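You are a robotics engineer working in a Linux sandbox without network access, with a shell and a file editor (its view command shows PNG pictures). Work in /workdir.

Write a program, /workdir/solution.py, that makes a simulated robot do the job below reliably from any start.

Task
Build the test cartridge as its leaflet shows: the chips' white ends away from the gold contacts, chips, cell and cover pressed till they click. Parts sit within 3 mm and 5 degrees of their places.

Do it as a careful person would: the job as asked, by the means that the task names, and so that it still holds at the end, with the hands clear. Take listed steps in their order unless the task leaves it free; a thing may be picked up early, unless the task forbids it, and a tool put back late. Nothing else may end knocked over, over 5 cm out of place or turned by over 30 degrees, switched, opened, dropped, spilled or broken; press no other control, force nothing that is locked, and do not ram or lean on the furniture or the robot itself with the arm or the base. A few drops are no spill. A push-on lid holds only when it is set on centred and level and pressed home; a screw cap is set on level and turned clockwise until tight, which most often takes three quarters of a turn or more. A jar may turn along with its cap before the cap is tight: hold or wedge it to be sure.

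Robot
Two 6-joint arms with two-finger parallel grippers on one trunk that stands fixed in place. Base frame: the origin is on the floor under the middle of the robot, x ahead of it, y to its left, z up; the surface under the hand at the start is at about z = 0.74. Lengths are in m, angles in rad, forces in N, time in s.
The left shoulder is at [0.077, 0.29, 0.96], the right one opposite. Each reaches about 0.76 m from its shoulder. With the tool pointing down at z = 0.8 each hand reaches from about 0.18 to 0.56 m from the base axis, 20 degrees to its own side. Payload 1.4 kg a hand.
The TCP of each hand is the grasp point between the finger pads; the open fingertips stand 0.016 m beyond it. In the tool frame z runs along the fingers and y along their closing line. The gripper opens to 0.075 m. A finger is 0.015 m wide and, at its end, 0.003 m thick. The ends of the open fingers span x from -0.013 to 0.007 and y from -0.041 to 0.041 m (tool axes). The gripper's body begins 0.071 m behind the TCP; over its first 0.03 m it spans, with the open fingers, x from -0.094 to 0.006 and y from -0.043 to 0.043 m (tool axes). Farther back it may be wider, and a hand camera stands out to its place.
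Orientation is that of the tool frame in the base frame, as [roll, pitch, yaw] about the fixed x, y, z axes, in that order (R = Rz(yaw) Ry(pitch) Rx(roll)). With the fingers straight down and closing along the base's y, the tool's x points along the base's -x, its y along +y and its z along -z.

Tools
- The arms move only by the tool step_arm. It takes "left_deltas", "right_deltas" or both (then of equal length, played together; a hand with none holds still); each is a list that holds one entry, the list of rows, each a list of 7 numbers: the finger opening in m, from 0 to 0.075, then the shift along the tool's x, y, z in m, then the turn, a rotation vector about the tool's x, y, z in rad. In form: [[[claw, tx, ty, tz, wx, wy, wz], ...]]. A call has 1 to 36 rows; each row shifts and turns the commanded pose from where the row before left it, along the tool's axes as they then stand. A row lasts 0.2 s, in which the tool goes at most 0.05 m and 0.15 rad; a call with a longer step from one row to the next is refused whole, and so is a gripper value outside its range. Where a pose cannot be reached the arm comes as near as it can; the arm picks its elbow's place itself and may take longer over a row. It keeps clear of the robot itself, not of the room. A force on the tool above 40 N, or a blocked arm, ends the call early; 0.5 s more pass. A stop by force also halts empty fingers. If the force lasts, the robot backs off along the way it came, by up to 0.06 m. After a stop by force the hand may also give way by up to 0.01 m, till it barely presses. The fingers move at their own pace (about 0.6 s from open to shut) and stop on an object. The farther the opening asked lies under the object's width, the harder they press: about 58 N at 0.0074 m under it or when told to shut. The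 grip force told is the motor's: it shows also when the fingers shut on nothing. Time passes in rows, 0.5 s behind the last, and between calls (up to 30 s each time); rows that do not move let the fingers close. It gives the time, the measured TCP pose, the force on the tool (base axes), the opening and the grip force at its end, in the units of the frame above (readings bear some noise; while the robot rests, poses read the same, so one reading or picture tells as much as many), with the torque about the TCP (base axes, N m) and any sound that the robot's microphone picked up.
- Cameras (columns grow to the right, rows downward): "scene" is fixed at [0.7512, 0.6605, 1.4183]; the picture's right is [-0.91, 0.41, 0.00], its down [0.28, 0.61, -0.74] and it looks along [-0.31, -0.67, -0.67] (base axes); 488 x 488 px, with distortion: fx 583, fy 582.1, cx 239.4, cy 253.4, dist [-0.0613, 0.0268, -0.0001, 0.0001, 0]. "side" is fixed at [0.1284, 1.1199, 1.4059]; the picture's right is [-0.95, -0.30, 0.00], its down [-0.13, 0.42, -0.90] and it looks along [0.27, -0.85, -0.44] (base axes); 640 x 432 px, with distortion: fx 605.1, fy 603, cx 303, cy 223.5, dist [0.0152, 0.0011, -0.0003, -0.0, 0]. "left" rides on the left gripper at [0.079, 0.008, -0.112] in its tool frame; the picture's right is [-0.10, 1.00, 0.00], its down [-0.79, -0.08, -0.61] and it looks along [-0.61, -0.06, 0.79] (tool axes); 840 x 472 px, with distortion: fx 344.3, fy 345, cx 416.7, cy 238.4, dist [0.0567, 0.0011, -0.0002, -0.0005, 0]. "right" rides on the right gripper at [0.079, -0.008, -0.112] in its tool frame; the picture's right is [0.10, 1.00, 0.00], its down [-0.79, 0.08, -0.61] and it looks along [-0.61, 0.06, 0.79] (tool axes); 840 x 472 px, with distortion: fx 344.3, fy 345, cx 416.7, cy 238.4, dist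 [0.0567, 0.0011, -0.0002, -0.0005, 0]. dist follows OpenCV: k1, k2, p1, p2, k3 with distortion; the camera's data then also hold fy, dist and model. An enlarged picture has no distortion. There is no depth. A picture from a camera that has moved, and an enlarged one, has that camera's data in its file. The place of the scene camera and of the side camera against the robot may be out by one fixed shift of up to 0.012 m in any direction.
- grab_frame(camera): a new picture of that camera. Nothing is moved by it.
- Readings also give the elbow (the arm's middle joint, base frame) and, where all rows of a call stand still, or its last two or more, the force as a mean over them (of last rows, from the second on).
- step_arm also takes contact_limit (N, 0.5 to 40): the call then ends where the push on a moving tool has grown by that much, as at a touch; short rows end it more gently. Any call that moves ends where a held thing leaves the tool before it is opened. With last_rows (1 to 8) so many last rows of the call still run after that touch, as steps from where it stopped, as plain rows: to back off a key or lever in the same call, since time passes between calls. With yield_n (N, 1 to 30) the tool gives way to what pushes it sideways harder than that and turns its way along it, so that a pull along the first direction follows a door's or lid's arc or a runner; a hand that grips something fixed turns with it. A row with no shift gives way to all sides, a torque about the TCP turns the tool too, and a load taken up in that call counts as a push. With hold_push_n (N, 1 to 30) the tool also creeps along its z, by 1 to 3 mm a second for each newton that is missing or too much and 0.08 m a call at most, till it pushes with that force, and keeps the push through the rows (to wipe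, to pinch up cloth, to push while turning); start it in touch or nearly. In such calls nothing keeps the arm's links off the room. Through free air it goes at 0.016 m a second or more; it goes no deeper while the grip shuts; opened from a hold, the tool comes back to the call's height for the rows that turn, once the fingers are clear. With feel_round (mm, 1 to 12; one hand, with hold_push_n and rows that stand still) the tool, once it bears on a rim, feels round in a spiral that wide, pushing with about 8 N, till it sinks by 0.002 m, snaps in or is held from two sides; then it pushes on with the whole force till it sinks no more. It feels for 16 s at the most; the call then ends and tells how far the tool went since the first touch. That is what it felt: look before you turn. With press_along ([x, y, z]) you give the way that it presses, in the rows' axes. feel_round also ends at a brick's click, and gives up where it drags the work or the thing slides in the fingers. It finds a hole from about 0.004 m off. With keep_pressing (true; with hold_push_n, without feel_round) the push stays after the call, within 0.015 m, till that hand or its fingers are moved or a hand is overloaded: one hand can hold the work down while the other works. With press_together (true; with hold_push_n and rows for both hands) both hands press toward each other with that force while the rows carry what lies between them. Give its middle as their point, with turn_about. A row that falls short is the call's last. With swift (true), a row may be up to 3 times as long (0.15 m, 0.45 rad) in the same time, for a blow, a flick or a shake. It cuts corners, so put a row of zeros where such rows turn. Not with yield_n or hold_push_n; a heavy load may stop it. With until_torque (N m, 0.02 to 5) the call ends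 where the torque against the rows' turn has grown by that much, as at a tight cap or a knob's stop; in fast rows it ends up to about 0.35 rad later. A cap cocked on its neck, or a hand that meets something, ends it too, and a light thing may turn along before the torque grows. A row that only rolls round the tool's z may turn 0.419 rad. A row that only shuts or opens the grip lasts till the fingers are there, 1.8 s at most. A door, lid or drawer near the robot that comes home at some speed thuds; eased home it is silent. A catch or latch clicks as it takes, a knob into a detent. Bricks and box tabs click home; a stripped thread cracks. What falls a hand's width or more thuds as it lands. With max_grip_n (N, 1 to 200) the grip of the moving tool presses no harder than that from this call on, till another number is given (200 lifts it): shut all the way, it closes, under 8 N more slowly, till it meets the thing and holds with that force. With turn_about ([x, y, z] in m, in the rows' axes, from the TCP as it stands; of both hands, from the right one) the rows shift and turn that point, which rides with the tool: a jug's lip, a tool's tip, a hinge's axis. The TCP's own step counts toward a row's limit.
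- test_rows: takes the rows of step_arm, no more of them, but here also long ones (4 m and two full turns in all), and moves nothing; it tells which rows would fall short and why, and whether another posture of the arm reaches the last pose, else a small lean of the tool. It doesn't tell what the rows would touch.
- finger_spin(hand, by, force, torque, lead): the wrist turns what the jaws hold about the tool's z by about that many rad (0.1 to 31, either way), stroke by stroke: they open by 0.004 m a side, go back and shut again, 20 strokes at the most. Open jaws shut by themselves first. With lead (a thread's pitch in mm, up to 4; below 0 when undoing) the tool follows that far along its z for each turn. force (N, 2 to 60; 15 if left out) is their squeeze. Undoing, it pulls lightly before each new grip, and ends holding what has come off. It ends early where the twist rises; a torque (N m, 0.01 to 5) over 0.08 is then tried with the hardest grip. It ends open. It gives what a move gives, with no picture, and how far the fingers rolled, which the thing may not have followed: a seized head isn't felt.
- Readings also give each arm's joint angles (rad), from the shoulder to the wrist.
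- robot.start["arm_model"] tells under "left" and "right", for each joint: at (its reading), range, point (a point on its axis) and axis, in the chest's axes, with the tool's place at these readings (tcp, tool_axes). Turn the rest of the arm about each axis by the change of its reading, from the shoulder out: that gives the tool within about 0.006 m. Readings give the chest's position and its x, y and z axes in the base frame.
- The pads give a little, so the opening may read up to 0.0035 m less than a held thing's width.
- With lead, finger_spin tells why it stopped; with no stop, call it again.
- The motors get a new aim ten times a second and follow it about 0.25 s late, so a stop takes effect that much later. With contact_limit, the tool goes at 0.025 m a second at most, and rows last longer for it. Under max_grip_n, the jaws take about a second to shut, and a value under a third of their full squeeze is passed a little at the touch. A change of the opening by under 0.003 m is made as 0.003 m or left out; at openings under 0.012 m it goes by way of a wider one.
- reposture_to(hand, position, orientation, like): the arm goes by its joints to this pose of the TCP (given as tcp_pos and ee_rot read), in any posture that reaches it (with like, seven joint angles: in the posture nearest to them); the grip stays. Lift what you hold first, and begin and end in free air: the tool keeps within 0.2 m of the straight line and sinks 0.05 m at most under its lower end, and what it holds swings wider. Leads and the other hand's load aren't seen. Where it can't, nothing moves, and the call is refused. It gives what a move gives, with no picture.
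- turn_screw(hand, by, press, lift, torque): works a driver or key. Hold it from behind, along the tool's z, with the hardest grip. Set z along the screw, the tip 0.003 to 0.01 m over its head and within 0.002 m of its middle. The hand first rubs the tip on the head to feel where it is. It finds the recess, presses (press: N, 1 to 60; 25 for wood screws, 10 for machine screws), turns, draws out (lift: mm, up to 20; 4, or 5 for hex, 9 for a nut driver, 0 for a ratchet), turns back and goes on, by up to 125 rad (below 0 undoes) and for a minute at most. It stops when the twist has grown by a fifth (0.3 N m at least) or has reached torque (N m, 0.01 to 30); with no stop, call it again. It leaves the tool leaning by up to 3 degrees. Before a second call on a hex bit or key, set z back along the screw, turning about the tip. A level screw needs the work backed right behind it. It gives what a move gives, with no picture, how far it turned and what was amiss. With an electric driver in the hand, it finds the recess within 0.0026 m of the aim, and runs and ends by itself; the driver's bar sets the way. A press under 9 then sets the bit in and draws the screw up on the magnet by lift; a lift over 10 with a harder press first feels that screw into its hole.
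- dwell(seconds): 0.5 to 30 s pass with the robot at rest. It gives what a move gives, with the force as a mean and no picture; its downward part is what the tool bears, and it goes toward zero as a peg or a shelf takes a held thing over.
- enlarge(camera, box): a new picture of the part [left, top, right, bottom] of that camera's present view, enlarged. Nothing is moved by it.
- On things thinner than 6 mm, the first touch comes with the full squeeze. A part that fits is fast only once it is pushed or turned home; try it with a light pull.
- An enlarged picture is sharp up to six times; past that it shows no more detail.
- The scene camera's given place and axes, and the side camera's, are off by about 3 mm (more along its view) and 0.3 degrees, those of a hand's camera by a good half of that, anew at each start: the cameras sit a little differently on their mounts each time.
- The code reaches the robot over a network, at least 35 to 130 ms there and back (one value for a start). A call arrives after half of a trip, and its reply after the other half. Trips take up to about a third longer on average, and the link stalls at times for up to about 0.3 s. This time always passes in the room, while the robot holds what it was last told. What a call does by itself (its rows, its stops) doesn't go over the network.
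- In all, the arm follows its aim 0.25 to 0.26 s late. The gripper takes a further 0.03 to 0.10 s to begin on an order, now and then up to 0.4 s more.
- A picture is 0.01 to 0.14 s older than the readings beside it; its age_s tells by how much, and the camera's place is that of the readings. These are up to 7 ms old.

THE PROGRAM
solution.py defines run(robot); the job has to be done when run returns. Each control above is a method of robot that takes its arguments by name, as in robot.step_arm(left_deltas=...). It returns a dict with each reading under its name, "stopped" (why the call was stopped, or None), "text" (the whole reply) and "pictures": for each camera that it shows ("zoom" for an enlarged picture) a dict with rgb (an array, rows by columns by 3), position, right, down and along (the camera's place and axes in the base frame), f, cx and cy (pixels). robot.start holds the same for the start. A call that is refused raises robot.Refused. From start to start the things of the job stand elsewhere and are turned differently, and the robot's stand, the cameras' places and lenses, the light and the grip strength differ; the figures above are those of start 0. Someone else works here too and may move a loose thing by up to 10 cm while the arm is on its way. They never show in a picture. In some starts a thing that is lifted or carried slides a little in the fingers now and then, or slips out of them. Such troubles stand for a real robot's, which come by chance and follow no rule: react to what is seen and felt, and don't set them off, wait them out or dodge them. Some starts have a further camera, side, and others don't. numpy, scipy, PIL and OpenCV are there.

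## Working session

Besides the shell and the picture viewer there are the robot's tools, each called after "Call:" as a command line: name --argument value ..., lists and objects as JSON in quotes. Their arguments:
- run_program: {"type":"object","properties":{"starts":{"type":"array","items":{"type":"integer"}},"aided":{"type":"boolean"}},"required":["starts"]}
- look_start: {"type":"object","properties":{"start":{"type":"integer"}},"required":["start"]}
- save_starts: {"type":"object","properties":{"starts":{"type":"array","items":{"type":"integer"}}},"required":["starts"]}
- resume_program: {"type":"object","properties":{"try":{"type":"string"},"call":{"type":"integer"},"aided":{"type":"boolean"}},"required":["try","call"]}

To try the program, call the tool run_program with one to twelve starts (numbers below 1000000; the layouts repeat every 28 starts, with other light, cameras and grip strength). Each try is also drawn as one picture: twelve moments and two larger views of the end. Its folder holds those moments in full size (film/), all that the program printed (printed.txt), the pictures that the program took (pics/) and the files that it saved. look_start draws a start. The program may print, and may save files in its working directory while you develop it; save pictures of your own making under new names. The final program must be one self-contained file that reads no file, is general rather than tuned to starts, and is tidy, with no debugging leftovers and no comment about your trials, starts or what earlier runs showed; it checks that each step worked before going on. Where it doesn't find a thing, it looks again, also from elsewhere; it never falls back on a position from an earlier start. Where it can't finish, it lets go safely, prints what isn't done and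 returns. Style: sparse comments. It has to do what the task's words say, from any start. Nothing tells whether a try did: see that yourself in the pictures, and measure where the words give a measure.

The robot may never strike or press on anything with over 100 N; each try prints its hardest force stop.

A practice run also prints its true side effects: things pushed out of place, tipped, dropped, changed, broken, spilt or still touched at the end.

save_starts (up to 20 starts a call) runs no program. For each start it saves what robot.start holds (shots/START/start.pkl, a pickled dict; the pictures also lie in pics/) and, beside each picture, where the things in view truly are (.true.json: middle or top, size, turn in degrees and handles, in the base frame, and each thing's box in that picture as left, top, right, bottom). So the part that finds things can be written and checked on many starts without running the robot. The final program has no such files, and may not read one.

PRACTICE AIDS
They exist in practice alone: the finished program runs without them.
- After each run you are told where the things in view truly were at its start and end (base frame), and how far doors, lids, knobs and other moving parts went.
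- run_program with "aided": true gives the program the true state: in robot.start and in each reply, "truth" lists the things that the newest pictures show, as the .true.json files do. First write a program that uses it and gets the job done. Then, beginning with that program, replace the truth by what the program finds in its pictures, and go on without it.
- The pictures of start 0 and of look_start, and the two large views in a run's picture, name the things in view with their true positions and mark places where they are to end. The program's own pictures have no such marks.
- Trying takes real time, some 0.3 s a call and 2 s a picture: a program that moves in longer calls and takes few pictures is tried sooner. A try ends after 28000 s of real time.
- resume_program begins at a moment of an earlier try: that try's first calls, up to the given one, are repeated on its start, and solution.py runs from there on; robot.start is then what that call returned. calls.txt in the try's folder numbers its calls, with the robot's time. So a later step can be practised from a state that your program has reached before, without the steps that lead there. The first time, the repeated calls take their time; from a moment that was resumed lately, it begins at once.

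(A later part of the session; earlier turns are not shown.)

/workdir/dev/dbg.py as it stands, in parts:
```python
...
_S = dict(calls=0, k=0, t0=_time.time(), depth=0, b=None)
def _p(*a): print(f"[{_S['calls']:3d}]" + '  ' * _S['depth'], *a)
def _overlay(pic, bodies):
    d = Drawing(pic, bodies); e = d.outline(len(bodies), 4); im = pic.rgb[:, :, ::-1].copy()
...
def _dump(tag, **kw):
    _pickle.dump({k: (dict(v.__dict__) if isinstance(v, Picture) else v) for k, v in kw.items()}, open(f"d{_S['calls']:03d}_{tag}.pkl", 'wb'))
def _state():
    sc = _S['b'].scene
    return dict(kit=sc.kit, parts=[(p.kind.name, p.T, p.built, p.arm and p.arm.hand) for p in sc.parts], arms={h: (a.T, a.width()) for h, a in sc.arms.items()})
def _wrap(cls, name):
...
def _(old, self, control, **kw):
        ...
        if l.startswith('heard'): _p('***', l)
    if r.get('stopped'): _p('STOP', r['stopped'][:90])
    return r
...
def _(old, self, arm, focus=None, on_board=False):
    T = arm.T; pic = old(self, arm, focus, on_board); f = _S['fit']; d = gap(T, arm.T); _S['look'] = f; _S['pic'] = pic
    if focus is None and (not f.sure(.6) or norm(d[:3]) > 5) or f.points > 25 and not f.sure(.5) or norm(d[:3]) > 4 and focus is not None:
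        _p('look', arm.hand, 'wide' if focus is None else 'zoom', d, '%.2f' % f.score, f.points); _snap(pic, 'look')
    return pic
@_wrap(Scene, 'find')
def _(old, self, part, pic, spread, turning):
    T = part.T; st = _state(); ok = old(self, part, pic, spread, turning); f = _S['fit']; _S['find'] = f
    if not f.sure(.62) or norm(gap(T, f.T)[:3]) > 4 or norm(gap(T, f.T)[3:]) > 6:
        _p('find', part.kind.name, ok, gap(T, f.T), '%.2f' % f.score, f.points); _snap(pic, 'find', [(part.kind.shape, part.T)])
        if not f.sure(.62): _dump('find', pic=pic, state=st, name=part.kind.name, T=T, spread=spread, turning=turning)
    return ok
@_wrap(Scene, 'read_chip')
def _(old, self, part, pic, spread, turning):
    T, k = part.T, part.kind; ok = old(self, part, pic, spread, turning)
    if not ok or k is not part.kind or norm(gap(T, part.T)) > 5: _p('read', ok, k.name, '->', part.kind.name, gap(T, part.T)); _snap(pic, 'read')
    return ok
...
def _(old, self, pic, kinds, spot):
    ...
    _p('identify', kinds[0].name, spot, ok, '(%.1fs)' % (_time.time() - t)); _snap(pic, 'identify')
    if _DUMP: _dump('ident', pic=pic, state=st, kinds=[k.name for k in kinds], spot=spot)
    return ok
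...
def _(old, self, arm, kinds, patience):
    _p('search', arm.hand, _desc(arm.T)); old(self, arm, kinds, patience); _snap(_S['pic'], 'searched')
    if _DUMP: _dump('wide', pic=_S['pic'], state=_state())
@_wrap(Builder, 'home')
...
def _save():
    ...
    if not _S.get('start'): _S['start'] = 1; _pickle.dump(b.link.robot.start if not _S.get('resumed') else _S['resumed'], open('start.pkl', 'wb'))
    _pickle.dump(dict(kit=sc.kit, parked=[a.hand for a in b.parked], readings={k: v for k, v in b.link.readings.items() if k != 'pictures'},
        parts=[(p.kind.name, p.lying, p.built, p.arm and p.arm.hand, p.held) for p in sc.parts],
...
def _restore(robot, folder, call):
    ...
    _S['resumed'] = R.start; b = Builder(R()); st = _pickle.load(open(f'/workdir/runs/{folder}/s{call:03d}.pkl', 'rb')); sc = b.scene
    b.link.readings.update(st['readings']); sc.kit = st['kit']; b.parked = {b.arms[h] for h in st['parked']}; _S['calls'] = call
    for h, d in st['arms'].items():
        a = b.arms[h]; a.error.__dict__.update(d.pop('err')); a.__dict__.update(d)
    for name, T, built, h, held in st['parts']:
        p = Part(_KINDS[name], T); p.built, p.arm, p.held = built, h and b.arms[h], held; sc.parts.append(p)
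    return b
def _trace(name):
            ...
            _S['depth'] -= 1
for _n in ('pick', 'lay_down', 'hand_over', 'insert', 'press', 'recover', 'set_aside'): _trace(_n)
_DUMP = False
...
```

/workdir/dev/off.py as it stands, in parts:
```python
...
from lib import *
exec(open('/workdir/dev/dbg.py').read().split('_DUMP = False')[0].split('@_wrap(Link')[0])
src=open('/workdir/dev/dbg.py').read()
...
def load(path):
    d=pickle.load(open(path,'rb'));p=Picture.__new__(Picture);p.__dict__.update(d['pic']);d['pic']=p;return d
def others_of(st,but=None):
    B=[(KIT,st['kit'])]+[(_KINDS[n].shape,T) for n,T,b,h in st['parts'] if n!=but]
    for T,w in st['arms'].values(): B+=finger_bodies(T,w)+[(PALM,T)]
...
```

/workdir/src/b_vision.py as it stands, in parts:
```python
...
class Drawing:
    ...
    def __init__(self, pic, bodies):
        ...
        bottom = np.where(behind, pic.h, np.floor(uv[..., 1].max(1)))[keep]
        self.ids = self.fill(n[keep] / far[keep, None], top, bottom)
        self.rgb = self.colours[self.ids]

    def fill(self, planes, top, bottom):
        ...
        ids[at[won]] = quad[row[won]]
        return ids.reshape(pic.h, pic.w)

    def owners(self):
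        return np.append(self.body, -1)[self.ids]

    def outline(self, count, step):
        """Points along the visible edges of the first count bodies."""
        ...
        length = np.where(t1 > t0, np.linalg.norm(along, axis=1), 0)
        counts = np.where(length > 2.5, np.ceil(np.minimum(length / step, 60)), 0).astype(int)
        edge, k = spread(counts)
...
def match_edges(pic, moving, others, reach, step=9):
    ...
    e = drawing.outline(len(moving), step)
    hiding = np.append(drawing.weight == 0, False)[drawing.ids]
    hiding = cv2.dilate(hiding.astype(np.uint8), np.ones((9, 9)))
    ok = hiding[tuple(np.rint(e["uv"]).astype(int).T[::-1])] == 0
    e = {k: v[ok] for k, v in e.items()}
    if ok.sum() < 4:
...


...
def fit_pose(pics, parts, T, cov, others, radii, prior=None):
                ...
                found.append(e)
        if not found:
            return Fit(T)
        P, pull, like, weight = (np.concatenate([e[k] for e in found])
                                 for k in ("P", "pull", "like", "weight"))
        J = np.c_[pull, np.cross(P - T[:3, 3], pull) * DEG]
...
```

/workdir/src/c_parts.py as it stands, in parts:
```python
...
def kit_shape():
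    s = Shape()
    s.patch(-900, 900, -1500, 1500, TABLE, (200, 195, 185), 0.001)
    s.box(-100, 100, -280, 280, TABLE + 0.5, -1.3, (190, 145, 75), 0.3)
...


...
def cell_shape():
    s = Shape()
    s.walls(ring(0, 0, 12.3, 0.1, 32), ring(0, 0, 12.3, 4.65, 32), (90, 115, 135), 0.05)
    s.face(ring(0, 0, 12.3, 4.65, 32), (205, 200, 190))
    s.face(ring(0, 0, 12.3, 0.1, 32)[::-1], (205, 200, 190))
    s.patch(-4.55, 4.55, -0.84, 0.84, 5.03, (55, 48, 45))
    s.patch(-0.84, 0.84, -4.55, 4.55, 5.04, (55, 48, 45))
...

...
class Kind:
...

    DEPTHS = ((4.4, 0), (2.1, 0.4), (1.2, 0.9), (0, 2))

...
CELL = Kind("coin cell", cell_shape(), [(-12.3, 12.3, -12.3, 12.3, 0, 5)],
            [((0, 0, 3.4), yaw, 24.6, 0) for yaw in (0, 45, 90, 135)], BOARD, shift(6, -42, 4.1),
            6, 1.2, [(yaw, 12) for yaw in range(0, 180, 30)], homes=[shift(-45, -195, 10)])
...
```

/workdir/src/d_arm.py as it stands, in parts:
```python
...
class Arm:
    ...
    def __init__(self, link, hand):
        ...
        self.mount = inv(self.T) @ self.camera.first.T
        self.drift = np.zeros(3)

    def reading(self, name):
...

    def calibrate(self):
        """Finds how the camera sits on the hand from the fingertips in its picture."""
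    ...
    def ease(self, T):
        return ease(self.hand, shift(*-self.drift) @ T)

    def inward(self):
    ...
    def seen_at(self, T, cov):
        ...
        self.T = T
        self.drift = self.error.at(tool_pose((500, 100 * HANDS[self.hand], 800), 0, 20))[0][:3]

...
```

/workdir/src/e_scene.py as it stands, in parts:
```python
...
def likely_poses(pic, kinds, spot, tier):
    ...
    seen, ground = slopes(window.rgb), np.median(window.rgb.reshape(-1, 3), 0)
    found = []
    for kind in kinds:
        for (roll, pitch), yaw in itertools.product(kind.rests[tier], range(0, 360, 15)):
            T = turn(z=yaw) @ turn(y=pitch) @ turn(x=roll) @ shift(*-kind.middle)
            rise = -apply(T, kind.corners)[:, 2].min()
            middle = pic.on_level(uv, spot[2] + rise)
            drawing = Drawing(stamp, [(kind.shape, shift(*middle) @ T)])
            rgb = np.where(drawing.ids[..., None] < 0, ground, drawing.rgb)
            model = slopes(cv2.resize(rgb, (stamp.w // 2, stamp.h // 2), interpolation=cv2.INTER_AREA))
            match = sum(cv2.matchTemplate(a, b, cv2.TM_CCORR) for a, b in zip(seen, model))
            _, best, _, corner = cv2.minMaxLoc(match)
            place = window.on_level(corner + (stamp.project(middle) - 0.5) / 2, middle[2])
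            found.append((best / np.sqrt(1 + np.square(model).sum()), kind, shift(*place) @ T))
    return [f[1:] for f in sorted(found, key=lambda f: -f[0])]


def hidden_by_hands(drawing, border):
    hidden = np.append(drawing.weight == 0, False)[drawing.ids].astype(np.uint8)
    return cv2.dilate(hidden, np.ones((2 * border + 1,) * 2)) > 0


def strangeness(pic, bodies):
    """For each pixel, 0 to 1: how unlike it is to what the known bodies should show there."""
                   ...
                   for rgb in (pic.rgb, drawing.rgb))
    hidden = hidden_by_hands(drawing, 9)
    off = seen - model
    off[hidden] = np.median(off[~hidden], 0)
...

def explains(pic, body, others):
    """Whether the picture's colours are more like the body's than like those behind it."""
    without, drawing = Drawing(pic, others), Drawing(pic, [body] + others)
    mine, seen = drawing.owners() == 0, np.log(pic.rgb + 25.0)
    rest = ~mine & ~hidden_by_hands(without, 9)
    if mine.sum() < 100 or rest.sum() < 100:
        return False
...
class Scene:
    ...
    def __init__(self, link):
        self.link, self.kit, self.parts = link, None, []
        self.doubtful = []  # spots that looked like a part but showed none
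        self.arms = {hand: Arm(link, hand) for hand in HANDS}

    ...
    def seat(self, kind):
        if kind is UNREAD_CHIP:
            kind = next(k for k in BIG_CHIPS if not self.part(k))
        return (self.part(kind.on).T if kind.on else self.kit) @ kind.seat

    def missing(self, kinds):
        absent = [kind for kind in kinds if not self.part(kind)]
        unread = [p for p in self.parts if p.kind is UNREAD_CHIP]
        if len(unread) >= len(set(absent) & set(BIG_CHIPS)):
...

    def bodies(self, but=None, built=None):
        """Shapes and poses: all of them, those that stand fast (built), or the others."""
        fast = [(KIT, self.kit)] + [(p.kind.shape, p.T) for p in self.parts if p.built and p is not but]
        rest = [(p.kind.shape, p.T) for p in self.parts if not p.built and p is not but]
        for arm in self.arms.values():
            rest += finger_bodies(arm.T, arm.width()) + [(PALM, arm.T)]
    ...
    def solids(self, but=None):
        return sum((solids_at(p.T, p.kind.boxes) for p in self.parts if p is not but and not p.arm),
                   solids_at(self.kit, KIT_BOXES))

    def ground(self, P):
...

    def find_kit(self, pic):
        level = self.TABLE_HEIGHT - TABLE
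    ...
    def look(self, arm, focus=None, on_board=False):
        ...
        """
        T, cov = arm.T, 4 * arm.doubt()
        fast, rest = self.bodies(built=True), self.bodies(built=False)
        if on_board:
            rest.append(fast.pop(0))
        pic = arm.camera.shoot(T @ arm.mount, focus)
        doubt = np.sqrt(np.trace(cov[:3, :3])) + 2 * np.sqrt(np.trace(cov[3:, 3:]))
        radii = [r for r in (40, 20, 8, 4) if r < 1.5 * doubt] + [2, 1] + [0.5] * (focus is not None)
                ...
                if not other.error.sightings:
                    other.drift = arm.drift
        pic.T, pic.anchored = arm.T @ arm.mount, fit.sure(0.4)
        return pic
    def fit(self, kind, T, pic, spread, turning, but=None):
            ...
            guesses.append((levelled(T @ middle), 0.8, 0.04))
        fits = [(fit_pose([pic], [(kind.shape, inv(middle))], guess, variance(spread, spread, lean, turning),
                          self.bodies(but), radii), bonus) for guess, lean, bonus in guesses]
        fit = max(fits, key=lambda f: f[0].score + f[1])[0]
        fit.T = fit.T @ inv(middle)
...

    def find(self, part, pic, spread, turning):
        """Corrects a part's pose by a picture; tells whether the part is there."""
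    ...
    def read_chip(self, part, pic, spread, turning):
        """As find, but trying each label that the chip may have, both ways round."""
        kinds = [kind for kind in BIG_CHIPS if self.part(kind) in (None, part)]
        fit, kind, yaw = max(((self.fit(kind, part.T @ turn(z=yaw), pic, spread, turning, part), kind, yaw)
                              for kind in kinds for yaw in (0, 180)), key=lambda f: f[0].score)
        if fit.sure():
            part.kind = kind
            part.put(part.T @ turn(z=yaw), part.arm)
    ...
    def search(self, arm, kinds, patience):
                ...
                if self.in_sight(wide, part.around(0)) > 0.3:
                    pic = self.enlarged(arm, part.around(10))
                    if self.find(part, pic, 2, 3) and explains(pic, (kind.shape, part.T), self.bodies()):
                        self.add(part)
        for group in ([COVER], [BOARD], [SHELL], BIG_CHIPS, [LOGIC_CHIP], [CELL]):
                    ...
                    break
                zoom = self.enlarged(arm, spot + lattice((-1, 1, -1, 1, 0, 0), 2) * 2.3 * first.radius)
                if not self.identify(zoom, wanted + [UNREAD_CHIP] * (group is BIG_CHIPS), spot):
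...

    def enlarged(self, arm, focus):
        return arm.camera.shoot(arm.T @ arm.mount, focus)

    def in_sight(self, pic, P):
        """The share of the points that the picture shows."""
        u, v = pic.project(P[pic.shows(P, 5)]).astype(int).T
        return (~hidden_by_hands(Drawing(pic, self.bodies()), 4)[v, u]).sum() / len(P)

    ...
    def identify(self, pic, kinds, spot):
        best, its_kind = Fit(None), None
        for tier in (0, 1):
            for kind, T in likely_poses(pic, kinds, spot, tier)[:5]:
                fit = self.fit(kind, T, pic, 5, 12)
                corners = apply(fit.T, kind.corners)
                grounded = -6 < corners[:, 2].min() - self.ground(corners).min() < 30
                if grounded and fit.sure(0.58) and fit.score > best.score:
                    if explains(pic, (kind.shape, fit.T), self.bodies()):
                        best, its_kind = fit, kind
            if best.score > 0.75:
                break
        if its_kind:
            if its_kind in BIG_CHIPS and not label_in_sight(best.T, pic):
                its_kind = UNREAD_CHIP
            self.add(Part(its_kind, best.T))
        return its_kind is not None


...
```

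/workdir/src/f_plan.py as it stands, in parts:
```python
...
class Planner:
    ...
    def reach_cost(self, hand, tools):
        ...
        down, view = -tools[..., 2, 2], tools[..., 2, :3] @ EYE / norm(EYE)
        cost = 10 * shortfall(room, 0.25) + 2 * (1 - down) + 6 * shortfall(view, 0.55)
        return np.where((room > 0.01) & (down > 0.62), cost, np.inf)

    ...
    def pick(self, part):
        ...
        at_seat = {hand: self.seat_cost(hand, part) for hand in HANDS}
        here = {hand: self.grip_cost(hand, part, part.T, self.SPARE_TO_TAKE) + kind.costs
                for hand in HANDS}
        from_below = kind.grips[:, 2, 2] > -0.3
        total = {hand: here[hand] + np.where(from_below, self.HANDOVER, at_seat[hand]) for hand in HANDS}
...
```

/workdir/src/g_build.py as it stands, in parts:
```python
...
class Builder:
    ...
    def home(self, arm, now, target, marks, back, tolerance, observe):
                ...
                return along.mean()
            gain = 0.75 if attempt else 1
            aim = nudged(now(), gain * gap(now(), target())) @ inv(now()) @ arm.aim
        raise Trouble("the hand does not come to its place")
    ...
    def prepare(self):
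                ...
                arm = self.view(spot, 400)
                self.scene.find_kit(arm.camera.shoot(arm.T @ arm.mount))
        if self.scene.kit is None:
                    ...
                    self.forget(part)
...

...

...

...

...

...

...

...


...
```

```bash
cd /workdir && cat > /tmp/e4.py <<'EOF'
import sys; sys.path.insert(0,'/workdir/dev')
from ed import sub
sub('src/b_vision.py',
'''        self.ids = self.fill(n[keep] / far[keep, None], top, bottom)
''','''        self.ids, self.nearness = self.fill(n[keep] / far[keep, None], top, bottom)
''',
'''        return ids.reshape(pic.h, pic.w)
''','''        return ids.reshape(pic.h, pic.w), nearest.reshape(pic.h, pic.w)
''',
'''    def outline(self, count, step):''','''    def hands(self, border):
        """One over the depth of the hands at and round each pixel; 0 away from them."""
        near = np.where(np.append(self.weight == 0, False)[self.ids], self.nearness, 0)
        return cv2.dilate(near.astype("f4"), np.ones((2 * border + 1,) * 2))

    def outline(self, count, step):''',
"np.where(length > 2.5,","np.where(length > 1.5,",
'''    hiding = np.append(drawing.weight == 0, False)[drawing.ids]
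    hiding = cv2.dilate(hiding.astype(np.uint8), np.ones((9, 9)))
    ok = hiding[tuple(np.rint(e["uv"]).astype(int).T[::-1])] == 0
''','''    ok = drawing.hands(4)[tuple(np.rint(e["uv"]).astype(int).T[::-1])] * e["C"][:, 2] < 1
''',
'''        if not found:
            return Fit(T)
''','''        if not found:
            fit = Fit(T)
            continue
''')
sub('src/c_parts.py',"s.patch(-900, 900, -1500, 1500, TABLE, (200","s.patch(-900, 900, -1500, 1500, TABLE - 30, (200",
'''    s.walls(ring(0, 0, 12.3, 0.1, 32), ring(0, 0, 12.3, 4.65, 32), (90, 115, 135), 0.05)
    s.face(ring(0, 0, 12.3, 4.65, 32), (205, 200, 190))
    s.face(ring(0, 0, 12.3, 0.1, 32)[::-1], (205, 200, 190))
''','''    rings = [ring(0, 0, r, z, 32) for r, z in ((11.85, 0), (12.28, 0.45), (12.28, 4.2), (11.85, 4.65))]
    s.walls(rings[1], rings[2], TIN, 0.3)
    s.walls(rings[0], rings[1], TIN, 0.001)
    s.walls(rings[2], rings[3], (205, 200, 190), 0.001)
    s.face(rings[3], (205, 200, 190))
    s.face(rings[0][::-1], (205, 200, 190))
''',
"DEPTHS = ((4.4, 0), (2.1, 0.4), (1.2, 0.9), (0, 2))","DEPTHS = ((4.4, 0), (1.7, 0.4), (0.8, 1), (0, 2))",
"[((0, 0, 3.4), yaw, 24.6, 0)","[((0, 0, 3.2), yaw, 24.6, 0)")
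sub('src/d_arm.py',
"        self.drift = np.zeros(3)\n","        self.drift = np.zeros(6)  # the error to expect over the kit\n",
'''        return ease(self.hand, shift(*-self.drift) @ T)
''','''        read = turn(*-self.drift[3:]) @ T
        read[..., :3, 3] = T[..., :3, 3] - self.drift[:3]
        return ease(self.hand, read)
''',
"0, 20))[0][:3]","0, 20))[0]",
'''    def calibrate(self):''','''    def shoot(self, focus=None):
        """A picture from the hand's camera, taken anew if the arm was still creeping."""
        before = self.read()
        for _ in range(4):
            pic = self.camera.shoot(self.T @ self.mount, focus)
            if norm(gap(before, self.read())) < 0.6:
                break
            self.link.call("dwell", seconds=0.6)
            self.T, before = nudged(self.T, gap(before, self.read())), self.read()
        return pic

    def calibrate(self):''')
sub('src/e_scene.py',
'''def hidden_by_hands(drawing, border):
    hidden = np.append(drawing.weight == 0, False)[drawing.ids].astype(np.uint8)
    return cv2.dilate(hidden, np.ones((2 * border + 1,) * 2)) > 0


''','',
"    hidden = hidden_by_hands(drawing, 9)\n","    hidden = drawing.hands(9) > 0\n",
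'''def explains(pic, body, others):
    """Whether the picture's colours are more like the body's than like those behind it."""
    without, drawing = Drawing(pic, others), Drawing(pic, [body] + others)
    mine, seen = drawing.owners() == 0, np.log(pic.rgb + 25.0)
    rest = ~mine & ~hidden_by_hands(without, 9)
''','''def colour_error(pic, bodies, others):
    """How far the picture's colours are from the bodies', but for their brightness as a whole."""
    drawing = Drawing(pic, bodies + others)
    mine = drawing.shows(len(bodies))
    off = np.log((pic.rgb[mine] + 25.0) / (drawing.rgb[mine] + 25))
    return np.abs(off - np.median(off)).max(1).mean() if mine.any() else np.inf


def explains(pic, bodies, others):
    """Whether the picture's colours are more like the bodies' than like those behind them."""
    without, drawing = Drawing(pic, others), Drawing(pic, bodies + others)
    mine, seen = drawing.shows(len(bodies)), np.log(pic.rgb + 25.0)
    rest = ~mine & (without.hands(9) == 0)
''',
'''        self.doubtful = []  # spots that looked like a part but showed none
''','''        self.fastened = []  # kinds that have clicked home, and now go with the part that they are on
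        self.doubtful = []  # spots that looked like a part but showed none
''',
'''            kind = next(k for k in BIG_CHIPS if not self.part(k))
''','''            kind = self.unknown(BIG_CHIPS)[0]
''',
'''    def missing(self, kinds):
        absent = [kind for kind in kinds if not self.part(kind)]
''','''    def unknown(self, kinds):
        return [kind for kind in kinds if not self.part(kind) and kind not in self.fastened]

    def missing(self, kinds):
        absent = self.unknown(kinds)
''',
'''    def bodies(self, but=None, built=None):
        """Shapes and poses: all of them, those that stand fast (built), or the others."""
        fast = [(KIT, self.kit)] + [(p.kind.shape, p.T) for p in self.parts if p.built and p is not but]
        rest = [(p.kind.shape, p.T) for p in self.parts if not p.built and p is not but]
''','''    def members(self, kind, T):
        return [(kind, T)] + [(k, T @ k.seat) for k in self.fastened if k.on is kind]

    def shapes(self, kind, T):
        return [(k.shape, at) for k, at in self.members(kind, T)]

    def bodies(self, but=None, built=None):
        """Shapes and poses: all of them, those that stand fast (built), or the others."""
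        fast, rest = [(KIT, self.kit)], []
        for part in self.parts:
            if part is not but:
                (fast if part.built else rest).extend(self.shapes(part.kind, part.T))
''',
'''        return sum((solids_at(p.T, p.kind.boxes) for p in self.parts if p is not but and not p.arm),
                   solids_at(self.kit, KIT_BOXES))
''','''        return sum((solids_at(T, kind.boxes) for p in self.parts if p is not but and not p.arm
                    for kind, T in self.members(p.kind, p.T)), solids_at(self.kit, KIT_BOXES))
''',
'''    def find_kit(self, pic):''','''    def height(self, kind, T):
        """How far a part at T is over the ground."""
        corners = apply(T, kind.corners)
        return (corners[:, 2] - self.ground(corners)).min()

    def find_kit(self, pic):''',
'''        T, cov = arm.T, 4 * arm.doubt()
        fast, rest = self.bodies(built=True), self.bodies(built=False)
''','''        pic = arm.shoot(focus)
        T, cov = arm.T, 4 * arm.doubt()
        fast, rest = self.bodies(built=True), self.bodies(built=False)
''',
'''        pic = arm.camera.shoot(T @ arm.mount, focus)
        doubt''','''        doubt''',
"                    other.drift = arm.drift\n","                    other.drift[:3] = arm.drift[:3]\n",
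'''        fits = [(fit_pose([pic], [(kind.shape, inv(middle))], guess, variance(spread, spread, lean, turning),
                          self.bodies(but), radii), bonus) for guess, lean, bonus in guesses]
''','''        shapes, others = self.shapes(kind, inv(middle)), self.bodies(but)
        fits = [(fit_pose([pic], shapes, guess, variance(spread, spread, lean, turning), others, radii),
                 bonus) for guess, lean, bonus in guesses]
''',
'''        kinds = [kind for kind in BIG_CHIPS if self.part(kind) in (None, part)]
        fit, kind, yaw = max(((self.fit(kind, part.T @ turn(z=yaw), pic, spread, turning, part), kind, yaw)
                              for kind in kinds for yaw in (0, 180)), key=lambda f: f[0].score)
        if fit.sure():
''','''        kinds = self.unknown(BIG_CHIPS) + [part.kind] * (part.kind in BIG_CHIPS)
        fits = [(self.fit(kind, part.T @ turn(z=yaw), pic, spread, turning, part), kind, yaw)
                for kind in kinds for yaw in (0, 180)]
        fit, kind, yaw = max(fits, key=lambda f: self.merit(pic, f[1], f[0], part))
        if fit.sure():
''',
'''    def find(self, part, pic, spread, turning):''','''    def merit(self, pic, kind, fit, but=None):
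        return fit.score - colour_error(pic, self.shapes(kind, fit.T), self.bodies(but))

    def find(self, part, pic, spread, turning):''',
'''                    pic = self.enlarged(arm, part.around(10))
                    if self.find(part, pic, 2, 3) and explains(pic, (kind.shape, part.T), self.bodies()):
''','''                    pic = arm.shoot(part.around(10))
                    if self.find(part, pic, 2, 3) and explains(pic, self.shapes(kind, part.T), self.bodies()):
''',
"zoom = self.enlarged(arm, spot +","zoom = arm.shoot(spot +",
'''    def enlarged(self, arm, focus):
        return arm.camera.shoot(arm.T @ arm.mount, focus)

''','',
"(~hidden_by_hands(Drawing(pic, self.bodies()), 4)[v, u]).sum()","(Drawing(pic, self.bodies()).hands(4)[v, u] == 0).sum()",
'''        best, its_kind = Fit(None), None
        for tier in (0, 1):
            for kind, T in likely_poses(pic, kinds, spot, tier)[:5]:
                fit = self.fit(kind, T, pic, 5, 12)
                corners = apply(fit.T, kind.corners)
                grounded = -6 < corners[:, 2].min() - self.ground(corners).min() < 30
                if grounded and fit.sure(0.58) and fit.score > best.score:
                    if explains(pic, (kind.shape, fit.T), self.bodies()):
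                        best, its_kind = fit, kind
            if best.score > 0.75:
                break
        if its_kind:
            if its_kind in BIG_CHIPS and not label_in_sight(best.T, pic):
                its_kind = UNREAD_CHIP
            self.add(Part(its_kind, best.T))
        return its_kind is not None
''','''        found = []
        for tier in (0, 1):
            for kind, T in likely_poses(pic, kinds, spot, tier)[:5]:
                fit = self.fit(kind, T, pic, 5, 12)
                alone = all(norm(apply(fit.T, kind.middle) - p.middle()) > 7 for p in self.parts)
                if fit.sure(0.58) and alone and -6 < self.height(kind, fit.T) < 30:
                    if explains(pic, self.shapes(kind, fit.T), self.bodies()):
                        found.append((self.merit(pic, kind, fit), fit, kind))
            if any(fit.sure(0.75) for _, fit, _ in found):
                break
        if found:
            _, fit, kind = max(found, key=lambda f: f[0])
            unread = kind in BIG_CHIPS and not label_in_sight(fit.T, pic)
            self.add(Part(UNREAD_CHIP if unread else kind, fit.T))
        return bool(found)
''')
sub('src/b_vision.py','''    def owners(self):
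        return np.append(self.body, -1)[self.ids]
''','''    def shows(self, count):
        """Where the first count bodies are seen."""
        return np.append(self.body < count, False)[self.ids]
''')
sub('src/f_plan.py',
"        cost = 10 * shortfall(room, 0.25) + 2 * (1 - down) + 6 * shortfall(view, 0.55)\n",
"        cost = (10 * shortfall(room, 0.25) + 30 * shortfall(room, 0.13) + 2 * (1 - down)\n                + 6 * shortfall(view, 0.55))\n",
'''        here = {hand: self.grip_cost(hand, part, part.T, self.SPARE_TO_TAKE) + kind.costs
                for hand in HANDS}
''','''        height = self.scene.height(kind, part.T)
        T = shift(z=-height * (height < 3 and abs(part.T[2, 2]) > 0.99)) @ part.T
        here = {hand: self.grip_cost(hand, part, T, self.SPARE_TO_TAKE) + kind.costs for hand in HANDS}
''')
sub('src/g_build.py',
"self.scene.find_kit(arm.camera.shoot(arm.T @ arm.mount))","self.scene.find_kit(arm.shoot())",
"            gain = 0.75 if attempt else 1\n","            gain = max(0.45, 0.7 ** attempt)\n",
'''        on_board = at_work and part.kind.on is BOARD
        pic = self.scene.look(arm, np.vstack([part.around(2 + 2 * spread), *also]), on_board)
        if not self.scene.find(part, pic, spread, turning):
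            pic = self.scene.look(arm, np.vstack([part.around(18), *also]), on_board)
            if not self.scene.find(part, pic, 6, 14):
                if not part.arm and not part.clicked:
                    self.forget(part)
                raise Trouble(f"the {part.kind.name} is not where it was")
        return pic
''','''        for margin, doubt in ((2 + 2 * spread, (spread, turning)), (18, (6, 14))):
            focus = np.vstack([part.around(margin), *also])
            pic = self.scene.look(arm, focus, part.kind.on is BOARD) if at_work else arm.shoot(focus)
            if self.scene.find(part, pic, *doubt):
                return pic
        if not part.arm and not part.clicked:
            self.forget(part)
        raise Trouble(f"the {part.kind.name} is not where it was")
''',
"self.scene.enlarged(taker, part.around(18))","taker.shoot(part.around(18))",
'''        if part.kind.presses and part.kind is not UNREAD_CHIP:
            return part.clicked or aside < 2.2 + slant / 8 and high < part.kind.proud + 5 and slant < 35
        return self.entered(part)
''','''        if part.kind.presses and part.kind is not UNREAD_CHIP:
            return aside < 2.2 + slant / 8 and high < part.kind.proud + 5 and slant < 35
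        return self.seated(part)
''',
"return part.kind is not UNREAD_CHIP and aside < 2.2 and high < part.kind.proud + 1.7 and slant < 18",
"return aside < 1.7 and high < part.kind.proud + 2.5 and slant < 18",
"return aside < 2.2 and high < 1.1 and slant < 3","return part.kind is not UNREAD_CHIP and aside < 2.2 and high < 1.1 + 1.5 * part.clicked and slant < 3",
'''        for force in self.PRESS_FORCES:
            out = self.home(arm, lambda: part.T, above, kind.feet, up, 0.5, observe)
            arm.push(-(kind.hover + out - kind.proud + 2.5) * up, 4)
            observe()
            done = self.entered(part)
            if done and kind.presses:
                arm.grip(0, max_grip_n=self.FIRM_GRIP)
                self.bear_down(arm, part, force)
                if not part.clicked and force < max(self.PRESS_FORCES):
                    observe()
                    aside, high, _ = self.misfit(part)
                    done = aside < 0.7 or high < kind.proud
            if done:
''','''        for _ in range(3):
            out = self.home(arm, lambda: part.T, above, kind.feet, up, 0.7 if kind.on is SHELL else 0.5, observe)
            arm.push(-(kind.hover + out - kind.proud + 2.5) * up, 4)
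            observe()
            if self.entered(part):
                if kind.presses:
                    arm.grip(0, max_grip_n=self.FIRM_GRIP)
                    self.bear_down(arm, part, self.PRESS_FORCES[0])
''',
'''        so the push is slanted against that.
''','''        so the push is slanted against that, and toward the middle of the seat.
''',
'''        way = np.r_[aside * min(1, 0.6 / norm(aside)), -1]
''','''        off = gap(self.scene.seat(part.kind), part.T)[:2]
        way = np.r_[aside * min(1, 0.6 / norm(aside)) - 0.35 * off.clip(-1, 1), -1]
''',
'''        arm = self.view(part.middle(), 220) if self.perched(part) else None
        if arm:
            self.scene.look(arm)
            self.observe(arm, part, 3, 8, True)
        if not self.perched(part):
            self.fetch(part)
            arm = self.insert(part)
        if part.kind.presses and self.perched(part) and not (part.clicked and self.seated(part)):
            self.press(part, arm)
        if not (part.clicked or self.seated(part)):
            raise Trouble(f"the {part.kind.name} does not sit in its place")
        seat = self.scene.seat(part.kind)
        off = np.eye(4) if part.kind.presses else inv(seat) @ part.T
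        part.put(seat @ shift(*off[:2, 3]) @ turn(z=heading(off)))
        part.built = True
''','''        if not part.clicked:
            arm = self.inspect(part) if self.perched(part) else None
            if not self.perched(part):
                self.fetch(part)
                arm = self.insert(part)
            if part.kind.presses and self.perched(part) and not (part.clicked and self.seated(part)):
                self.press(part, arm)
        if not (part.clicked or self.seated(part)):
            raise Trouble(f"the {part.kind.name} does not sit in its place")
        self.scene.build_in(part)

    def inspect(self, part):
        arm = self.view(part.middle(), 160 + 2 * part.kind.radius)
        self.scene.look(arm)
        self.observe(arm, part, 3, 8, part.kind.on is BOARD)
        return arm

    def check_base(self):
        """After trouble at the cartridge: is what has been laid in still in its place?"""
        bases = [part for part in self.scene.parts if part.built and part.kind is BOARD]
        for part in bases:
            part.built = False
''',
'''        return [kind for kind in kinds if not any(p.built and p.kind is kind for p in self.scene.parts)]
''','''        built = self.scene.fastened + [part.kind for part in self.scene.parts if part.built]
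        return [kind for kind in kinds if kind not in built]
''',
'''        for kinds in STEPS:
            troubles = 0
            while self.unbuilt(kinds):
                try:
                    self.install(self.next_part(kinds))
                except Trouble as trouble:
                    print("Trouble:", trouble)
                    troubles += 1
                    if troubles > 4 + 2 * len(kinds):
                        raise
                    self.recover()
''','''        troubles = [0] * len(STEPS)
        while self.unbuilt(sum(STEPS, [])):
            step = next(k for k, kinds in enumerate(STEPS) if self.unbuilt(kinds))
            try:
                self.install(self.next_part(STEPS[step]))
            except Trouble as trouble:
                print("Trouble:", trouble)
                troubles[step] += 1
                if troubles[step] > 4 + 2 * len(STEPS[step]):
                    raise
                self.recover()
''',
'''    def check_base(self):
        """After trouble at the cartridge: is what has been laid in still in its place?"""
        bases = [part for part in self.scene.parts if part.built and part.kind is BOARD]
        for part in bases:
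            part.built = False

''','',
'''            if not self.observe(arm, part, spread, 2 * spread, True).anchored:
                raise''','''            if not self.observe(arm, part, spread, 2 * spread, True).anchored:
                if kind.on:
                    self.scene.part(kind.on).built = False
                raise''')
sub('src/e_scene.py','''    def in_sight(self, pic, P):''','''    def build_in(self, part):
        if part.kind.presses:
            self.parts.remove(part)
            self.fastened.append(part.kind)
        else:
            seat = self.seat(part.kind)
            off = inv(seat) @ part.T
            part.put(seat @ shift(*off[:2, 3]) @ turn(z=heading(off)))
            part.built = True

    def in_sight(self, pic, P):''')
sub('dev/dbg.py',
'''def _p(*a): print(f"[{_S['calls']:3d}]" + '  ' * _S['depth'], *a)
''','''_print = print
def _p(*a): _print(f"[{_S['calls']:3d}]" + '  ' * _S['depth'], *a, file=open('log.txt', 'a'))
def print(*a): _p(*a); _print(f"[{_S['calls']}]", *a)
''',
'''    _pickle.dump({k: (dict(v.__dict__) if isinstance(v, Picture) else v) for k, v in kw.items()}''','''    _pickle.dump({k: (dict(v.__dict__, rgb=cv2.imencode('.jpg', v.rgb[:, :, ::-1], [1, 95])[1]) if isinstance(v, Picture) else v) for k, v in kw.items()}''',
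"    return dict(kit=sc.kit, parts=[(p.kind.name, p.T,","    return dict(kit=sc.kit, fastened=[k.name for k in sc.fastened], parts=[(p.kind.name, p.T,",
"        if not f.sure(.62): _dump('find', pic=pic, state=st, name=part.kind.name, T=T, spread=spread, turning=turning)\n",
"    _dump('find', pic=pic, state=st, name=part.kind.name, T=T, spread=spread, turning=turning, result=(f.T, f.score, f.points))\n",
"    T = part.T; st = _state(); ok = old(self, part, pic, spread, turning); f = _S['fit']; _S['find'] = f\n","    T = part.T; st = _state(); ok = old(self, part, pic, spread, turning); f = _S['pfit']; _S['pic'] = pic\n",
"@_wrap(Scene, 'find')\n","@_wrap(Scene, 'fit')\ndef _(old, self, *a):\n    _S['pfit'] = old(self, *a); return _S['pfit']\n@_wrap(Scene, 'find')\n",
"    T, k = part.T, part.kind; ok = old(self, part, pic, spread, turning)\n","    T, k = part.T, part.kind; _dump('read', pic=pic, state=_state(), name=k.name, T=T, spread=spread, turning=turning); ok = old(self, part, pic, spread, turning)\n",
"    if _DUMP: _dump('ident'","    _dump('ident'",
"    if _DUMP: _dump('wide'","    _dump('wide'",
"old(self, arm, kinds, patience); _snap(_S['pic'], 'searched')","old(self, arm, kinds, patience); _S['pic'] = _S['wide']; _snap(_S['pic'], 'searched')",
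"_S['look'] = f; _S['pic'] = pic\n","_S['look'] = f; _S['pic'] = _S['wide'] = pic\n",
"dict(kit=sc.kit, parked=","dict(kit=sc.kit, fastened=[k.name for k in sc.fastened], parked=",
"sc.kit = st['kit']; b.parked","sc.kit = st['kit']; sc.fastened = [_KINDS[n] for n in st.get('fastened', [])]; b.parked",
"a.__dict__.update(d)\n","a.__dict__.update(d); a.drift = np.r_[a.drift, 0, 0, 0][:6]\n",
"p.built, p.arm, p.held = built, h and b.arms[h], held; sc.parts.append(p)","p.built, p.arm, p.held = built, h and b.arms[h], held\n        (sc.fastened.append(p.kind) if built and p.kind.presses else sc.parts.append(p))",
"    if r.get('stopped'): _p(","    if control == 'dwell': _p('DWELL')\n    if r.get('stopped'): _p(",
"for _n in ('pick',","for _n in ('inspect', 'pick',")
sub('dev/off.py',"d['pic']=p;return d","d['pic']=p\n    if p.rgb.ndim<3: p.rgb=cv2.imdecode(p.rgb,1)[:,:,::-1].copy()\n    return d",
"def others_of(st,but=None):\n","""def scene_of(d):
    st=d['state'];S=Scene.__new__(Scene);S.kit=st['kit'];S.fastened=[_KINDS[n] for n in st.get('fastened',[])];S.doubtful=[];S.parts=[];S.arms={}
    for h,(T,w) in st['arms'].items():
        a=Arm.__new__(Arm);a.hand=h;a.T=T;a.width=lambda w=w:w;S.arms[h]=a
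    for n,T,b,h in st['parts']:
        p=Part(_KINDS[n],T);p.built=b;p.put(T,h and S.arms[h]);S.parts.append(p)
    part=min([p for p in S.parts if p.kind.name==d['name']] or [Part(_KINDS[d['name']],d['T'])],key=lambda p:norm(gap(p.T,d['T']))) if 'name' in d else None
    return S,part
def others_of(st,but=None):
""")
EOF
python /tmp/e4.py && ./build.sh && cat > /tmp/q.py <<'EOF'
import sys; sys.path.insert(0,'/workdir/dev')
from off import *
for f in sorted(glob.glob('/workdir/runs/022_start*/d*_find.pkl')):
    d=load(f)
    if d['name']=='coin cell' and 'start4' in f and int(f[-12:-9])>275: continue
    S,p=scene_of(d);r=S.fit(p.kind,d['T'],d['pic'],d['spread'],d['turning'],p)
    print(f[18:],d['name'],gap(d['T'],r.T).round(1),'%.2f'%r.score,r.points)
EOF
python /tmp/q.py
```

```text
2041 solution.py
[0] start1/d278_find.pkl big chip [ 3.7  4.6 -6.4 -0.1 -0.5  0.1] 0.93 143
[0] start1/d279_find.pkl big chip [ 3.9  7.1 -7.3 -0.1 -0.8  0.3] 0.93 135
[0] start1/d287_find.pkl big chip [ 3.7  4.7 -6.4  0.  -0.5  0.2] 0.93 152
[0] start1/d288_find.pkl big chip [ 3.8  7.3 -7.  -0.  -0.7  0.3] 0.92 125
[0] start1/d296_find.pkl big chip [ 3.5  4.4 -6.1  0.2 -0.6  0.2] 0.93 152
[0] start1/d297_find.pkl big chip [ 3.7  3.  -6.7 -0.1 -0.9  0.1] 0.91 123
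[0] start1/d305_find.pkl big chip [ 3.9  4.7 -6.   0.3 -0.5  0.3] 0.94 160
[0] start1/d316_find.pkl big chip [ 2.3 -1.2 -4.7 -0.3 -0.6 -0.1] 0.94 134
[0] start1/d317_find.pkl big chip [ 2.4 -5.8 -5.4 -0.9 -1.  -0.5] 0.94 125
[0] start1/d325_find.pkl big chip [ 3.7  4.7 -6.2  0.1 -0.5  0.2] 0.93 147
[0] start1/d326_find.pkl big chip [ 3.9  7.  -7.1 -0.1 -0.8  0.3] 0.92 128
[0] start1/d334_find.pkl big chip [ 3.6  4.6 -6.4  0.1 -0.7  0.3] 0.94 154
[0] start1/d335_find.pkl big chip [ 3.9  7.1 -7.1 -0.1 -0.7  0.4] 0.91 118
[0] start11/d202_find.pkl coin cell [-1.  -0.6  0.5  2.3  0.6  0.1] 0.80 101
[0] start11/d203_find.pkl coin cell [-1.   0.   0.   1.3  0.1 -0.1] 0.85 123
[0] start2/d190_find.pkl program chip [ 1.6 -0.4  0.8  8.2  1.1 -8.3] 0.55 215
[0] start2/d192_find.pkl program chip [ 1.2 -3.3  1.7  8.1  0.7 -4.6] 0.55 223
[0] start2/d200_find.pkl program chip [ 1.6 -0.8  0.6  3.6  0.8 -1.7] 0.18 80
[0] start2/d201_find.pkl program chip [-3.7  5.3 -4.2  1.6 -0.2  0.7] 0.71 209
[0] start2/d236_find.pkl program chip [ 0.7  1.6 -0.9 -5.1 -2.2 -0.9] 0.05 13
[0] start4/d253_find.pkl coin cell [-0.  -7.1  3.5 -4.1 -1.7  0.6] 0.78 86
[0] start4/d258_find.pkl coin cell [-0.  -3.8  3.6 -0.7  0.7  0.4] 0.77 85
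[0] start4/d259_find.pkl coin cell [-0.1 -3.   2.8 -1.   1.3  0.4] 0.72 68
[0] start4/d261_find.pkl coin cell [ 0.5 -2.4  1.8  1.5 -0.4 -0.2] 0.77 117
[0] start4/d263_find.pkl coin cell [ 0.1 -2.5  2.2  1.  -0.1 -0.1] 0.76 119
[0] start4/d265_find.pkl coin cell [ 0.1 -2.3  1.9  1.1  0.  -0.1] 0.74 107
[0] start4/d267_find.pkl coin cell [ 0.1 -2.   1.6  0.8  0.   0. ] 0.66 104
[0] start4/d269_find.pkl coin cell [ 0.1 -4.   3.1  0.1 -0.  -0.1] 0.66 139
[0] start4/d274_find.pkl coin cell [-0.6 -4.3  3.5  0.2 -2.2  0.1] 0.77 97
```

```bash
cd /workdir && ls && wc -l src/*.py solution.py && cat build.sh && ls runs | tail -20
```

```text
build.sh
dev
last.sh
log.txt
mont.py
pics
res.sh
runs
shots
show.py
solution.py
src
start0
view
   162 src/a_geom.py
   330 src/b_vision.py
   264 src/c_parts.py
   195 src/d_arm.py
   333 src/e_scene.py
   198 src/f_plan.py
   418 src/g_build.py
  2041 solution.py
  3941 total
#!/bin/bash
# build.sh [final | extra tail file]: makes solution.py
cd /workdir
cat src/[a-y]_*.py > solution.py
[ "$1" = final ] || cat dev/dbg.py $1 >> solution.py
python -c "import ast;ast.parse(open('solution.py').read())" && wc -l solution.py
011_start0
012_start0
012_start1
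013_start0
014_start0
015_start0
016_start0
017_start0
017_start1
018_start0
019_start0
020_start0
020_start4
021_start0
022_start1
022_start11
022_start2
022_start3
022_start4
022_start6
```

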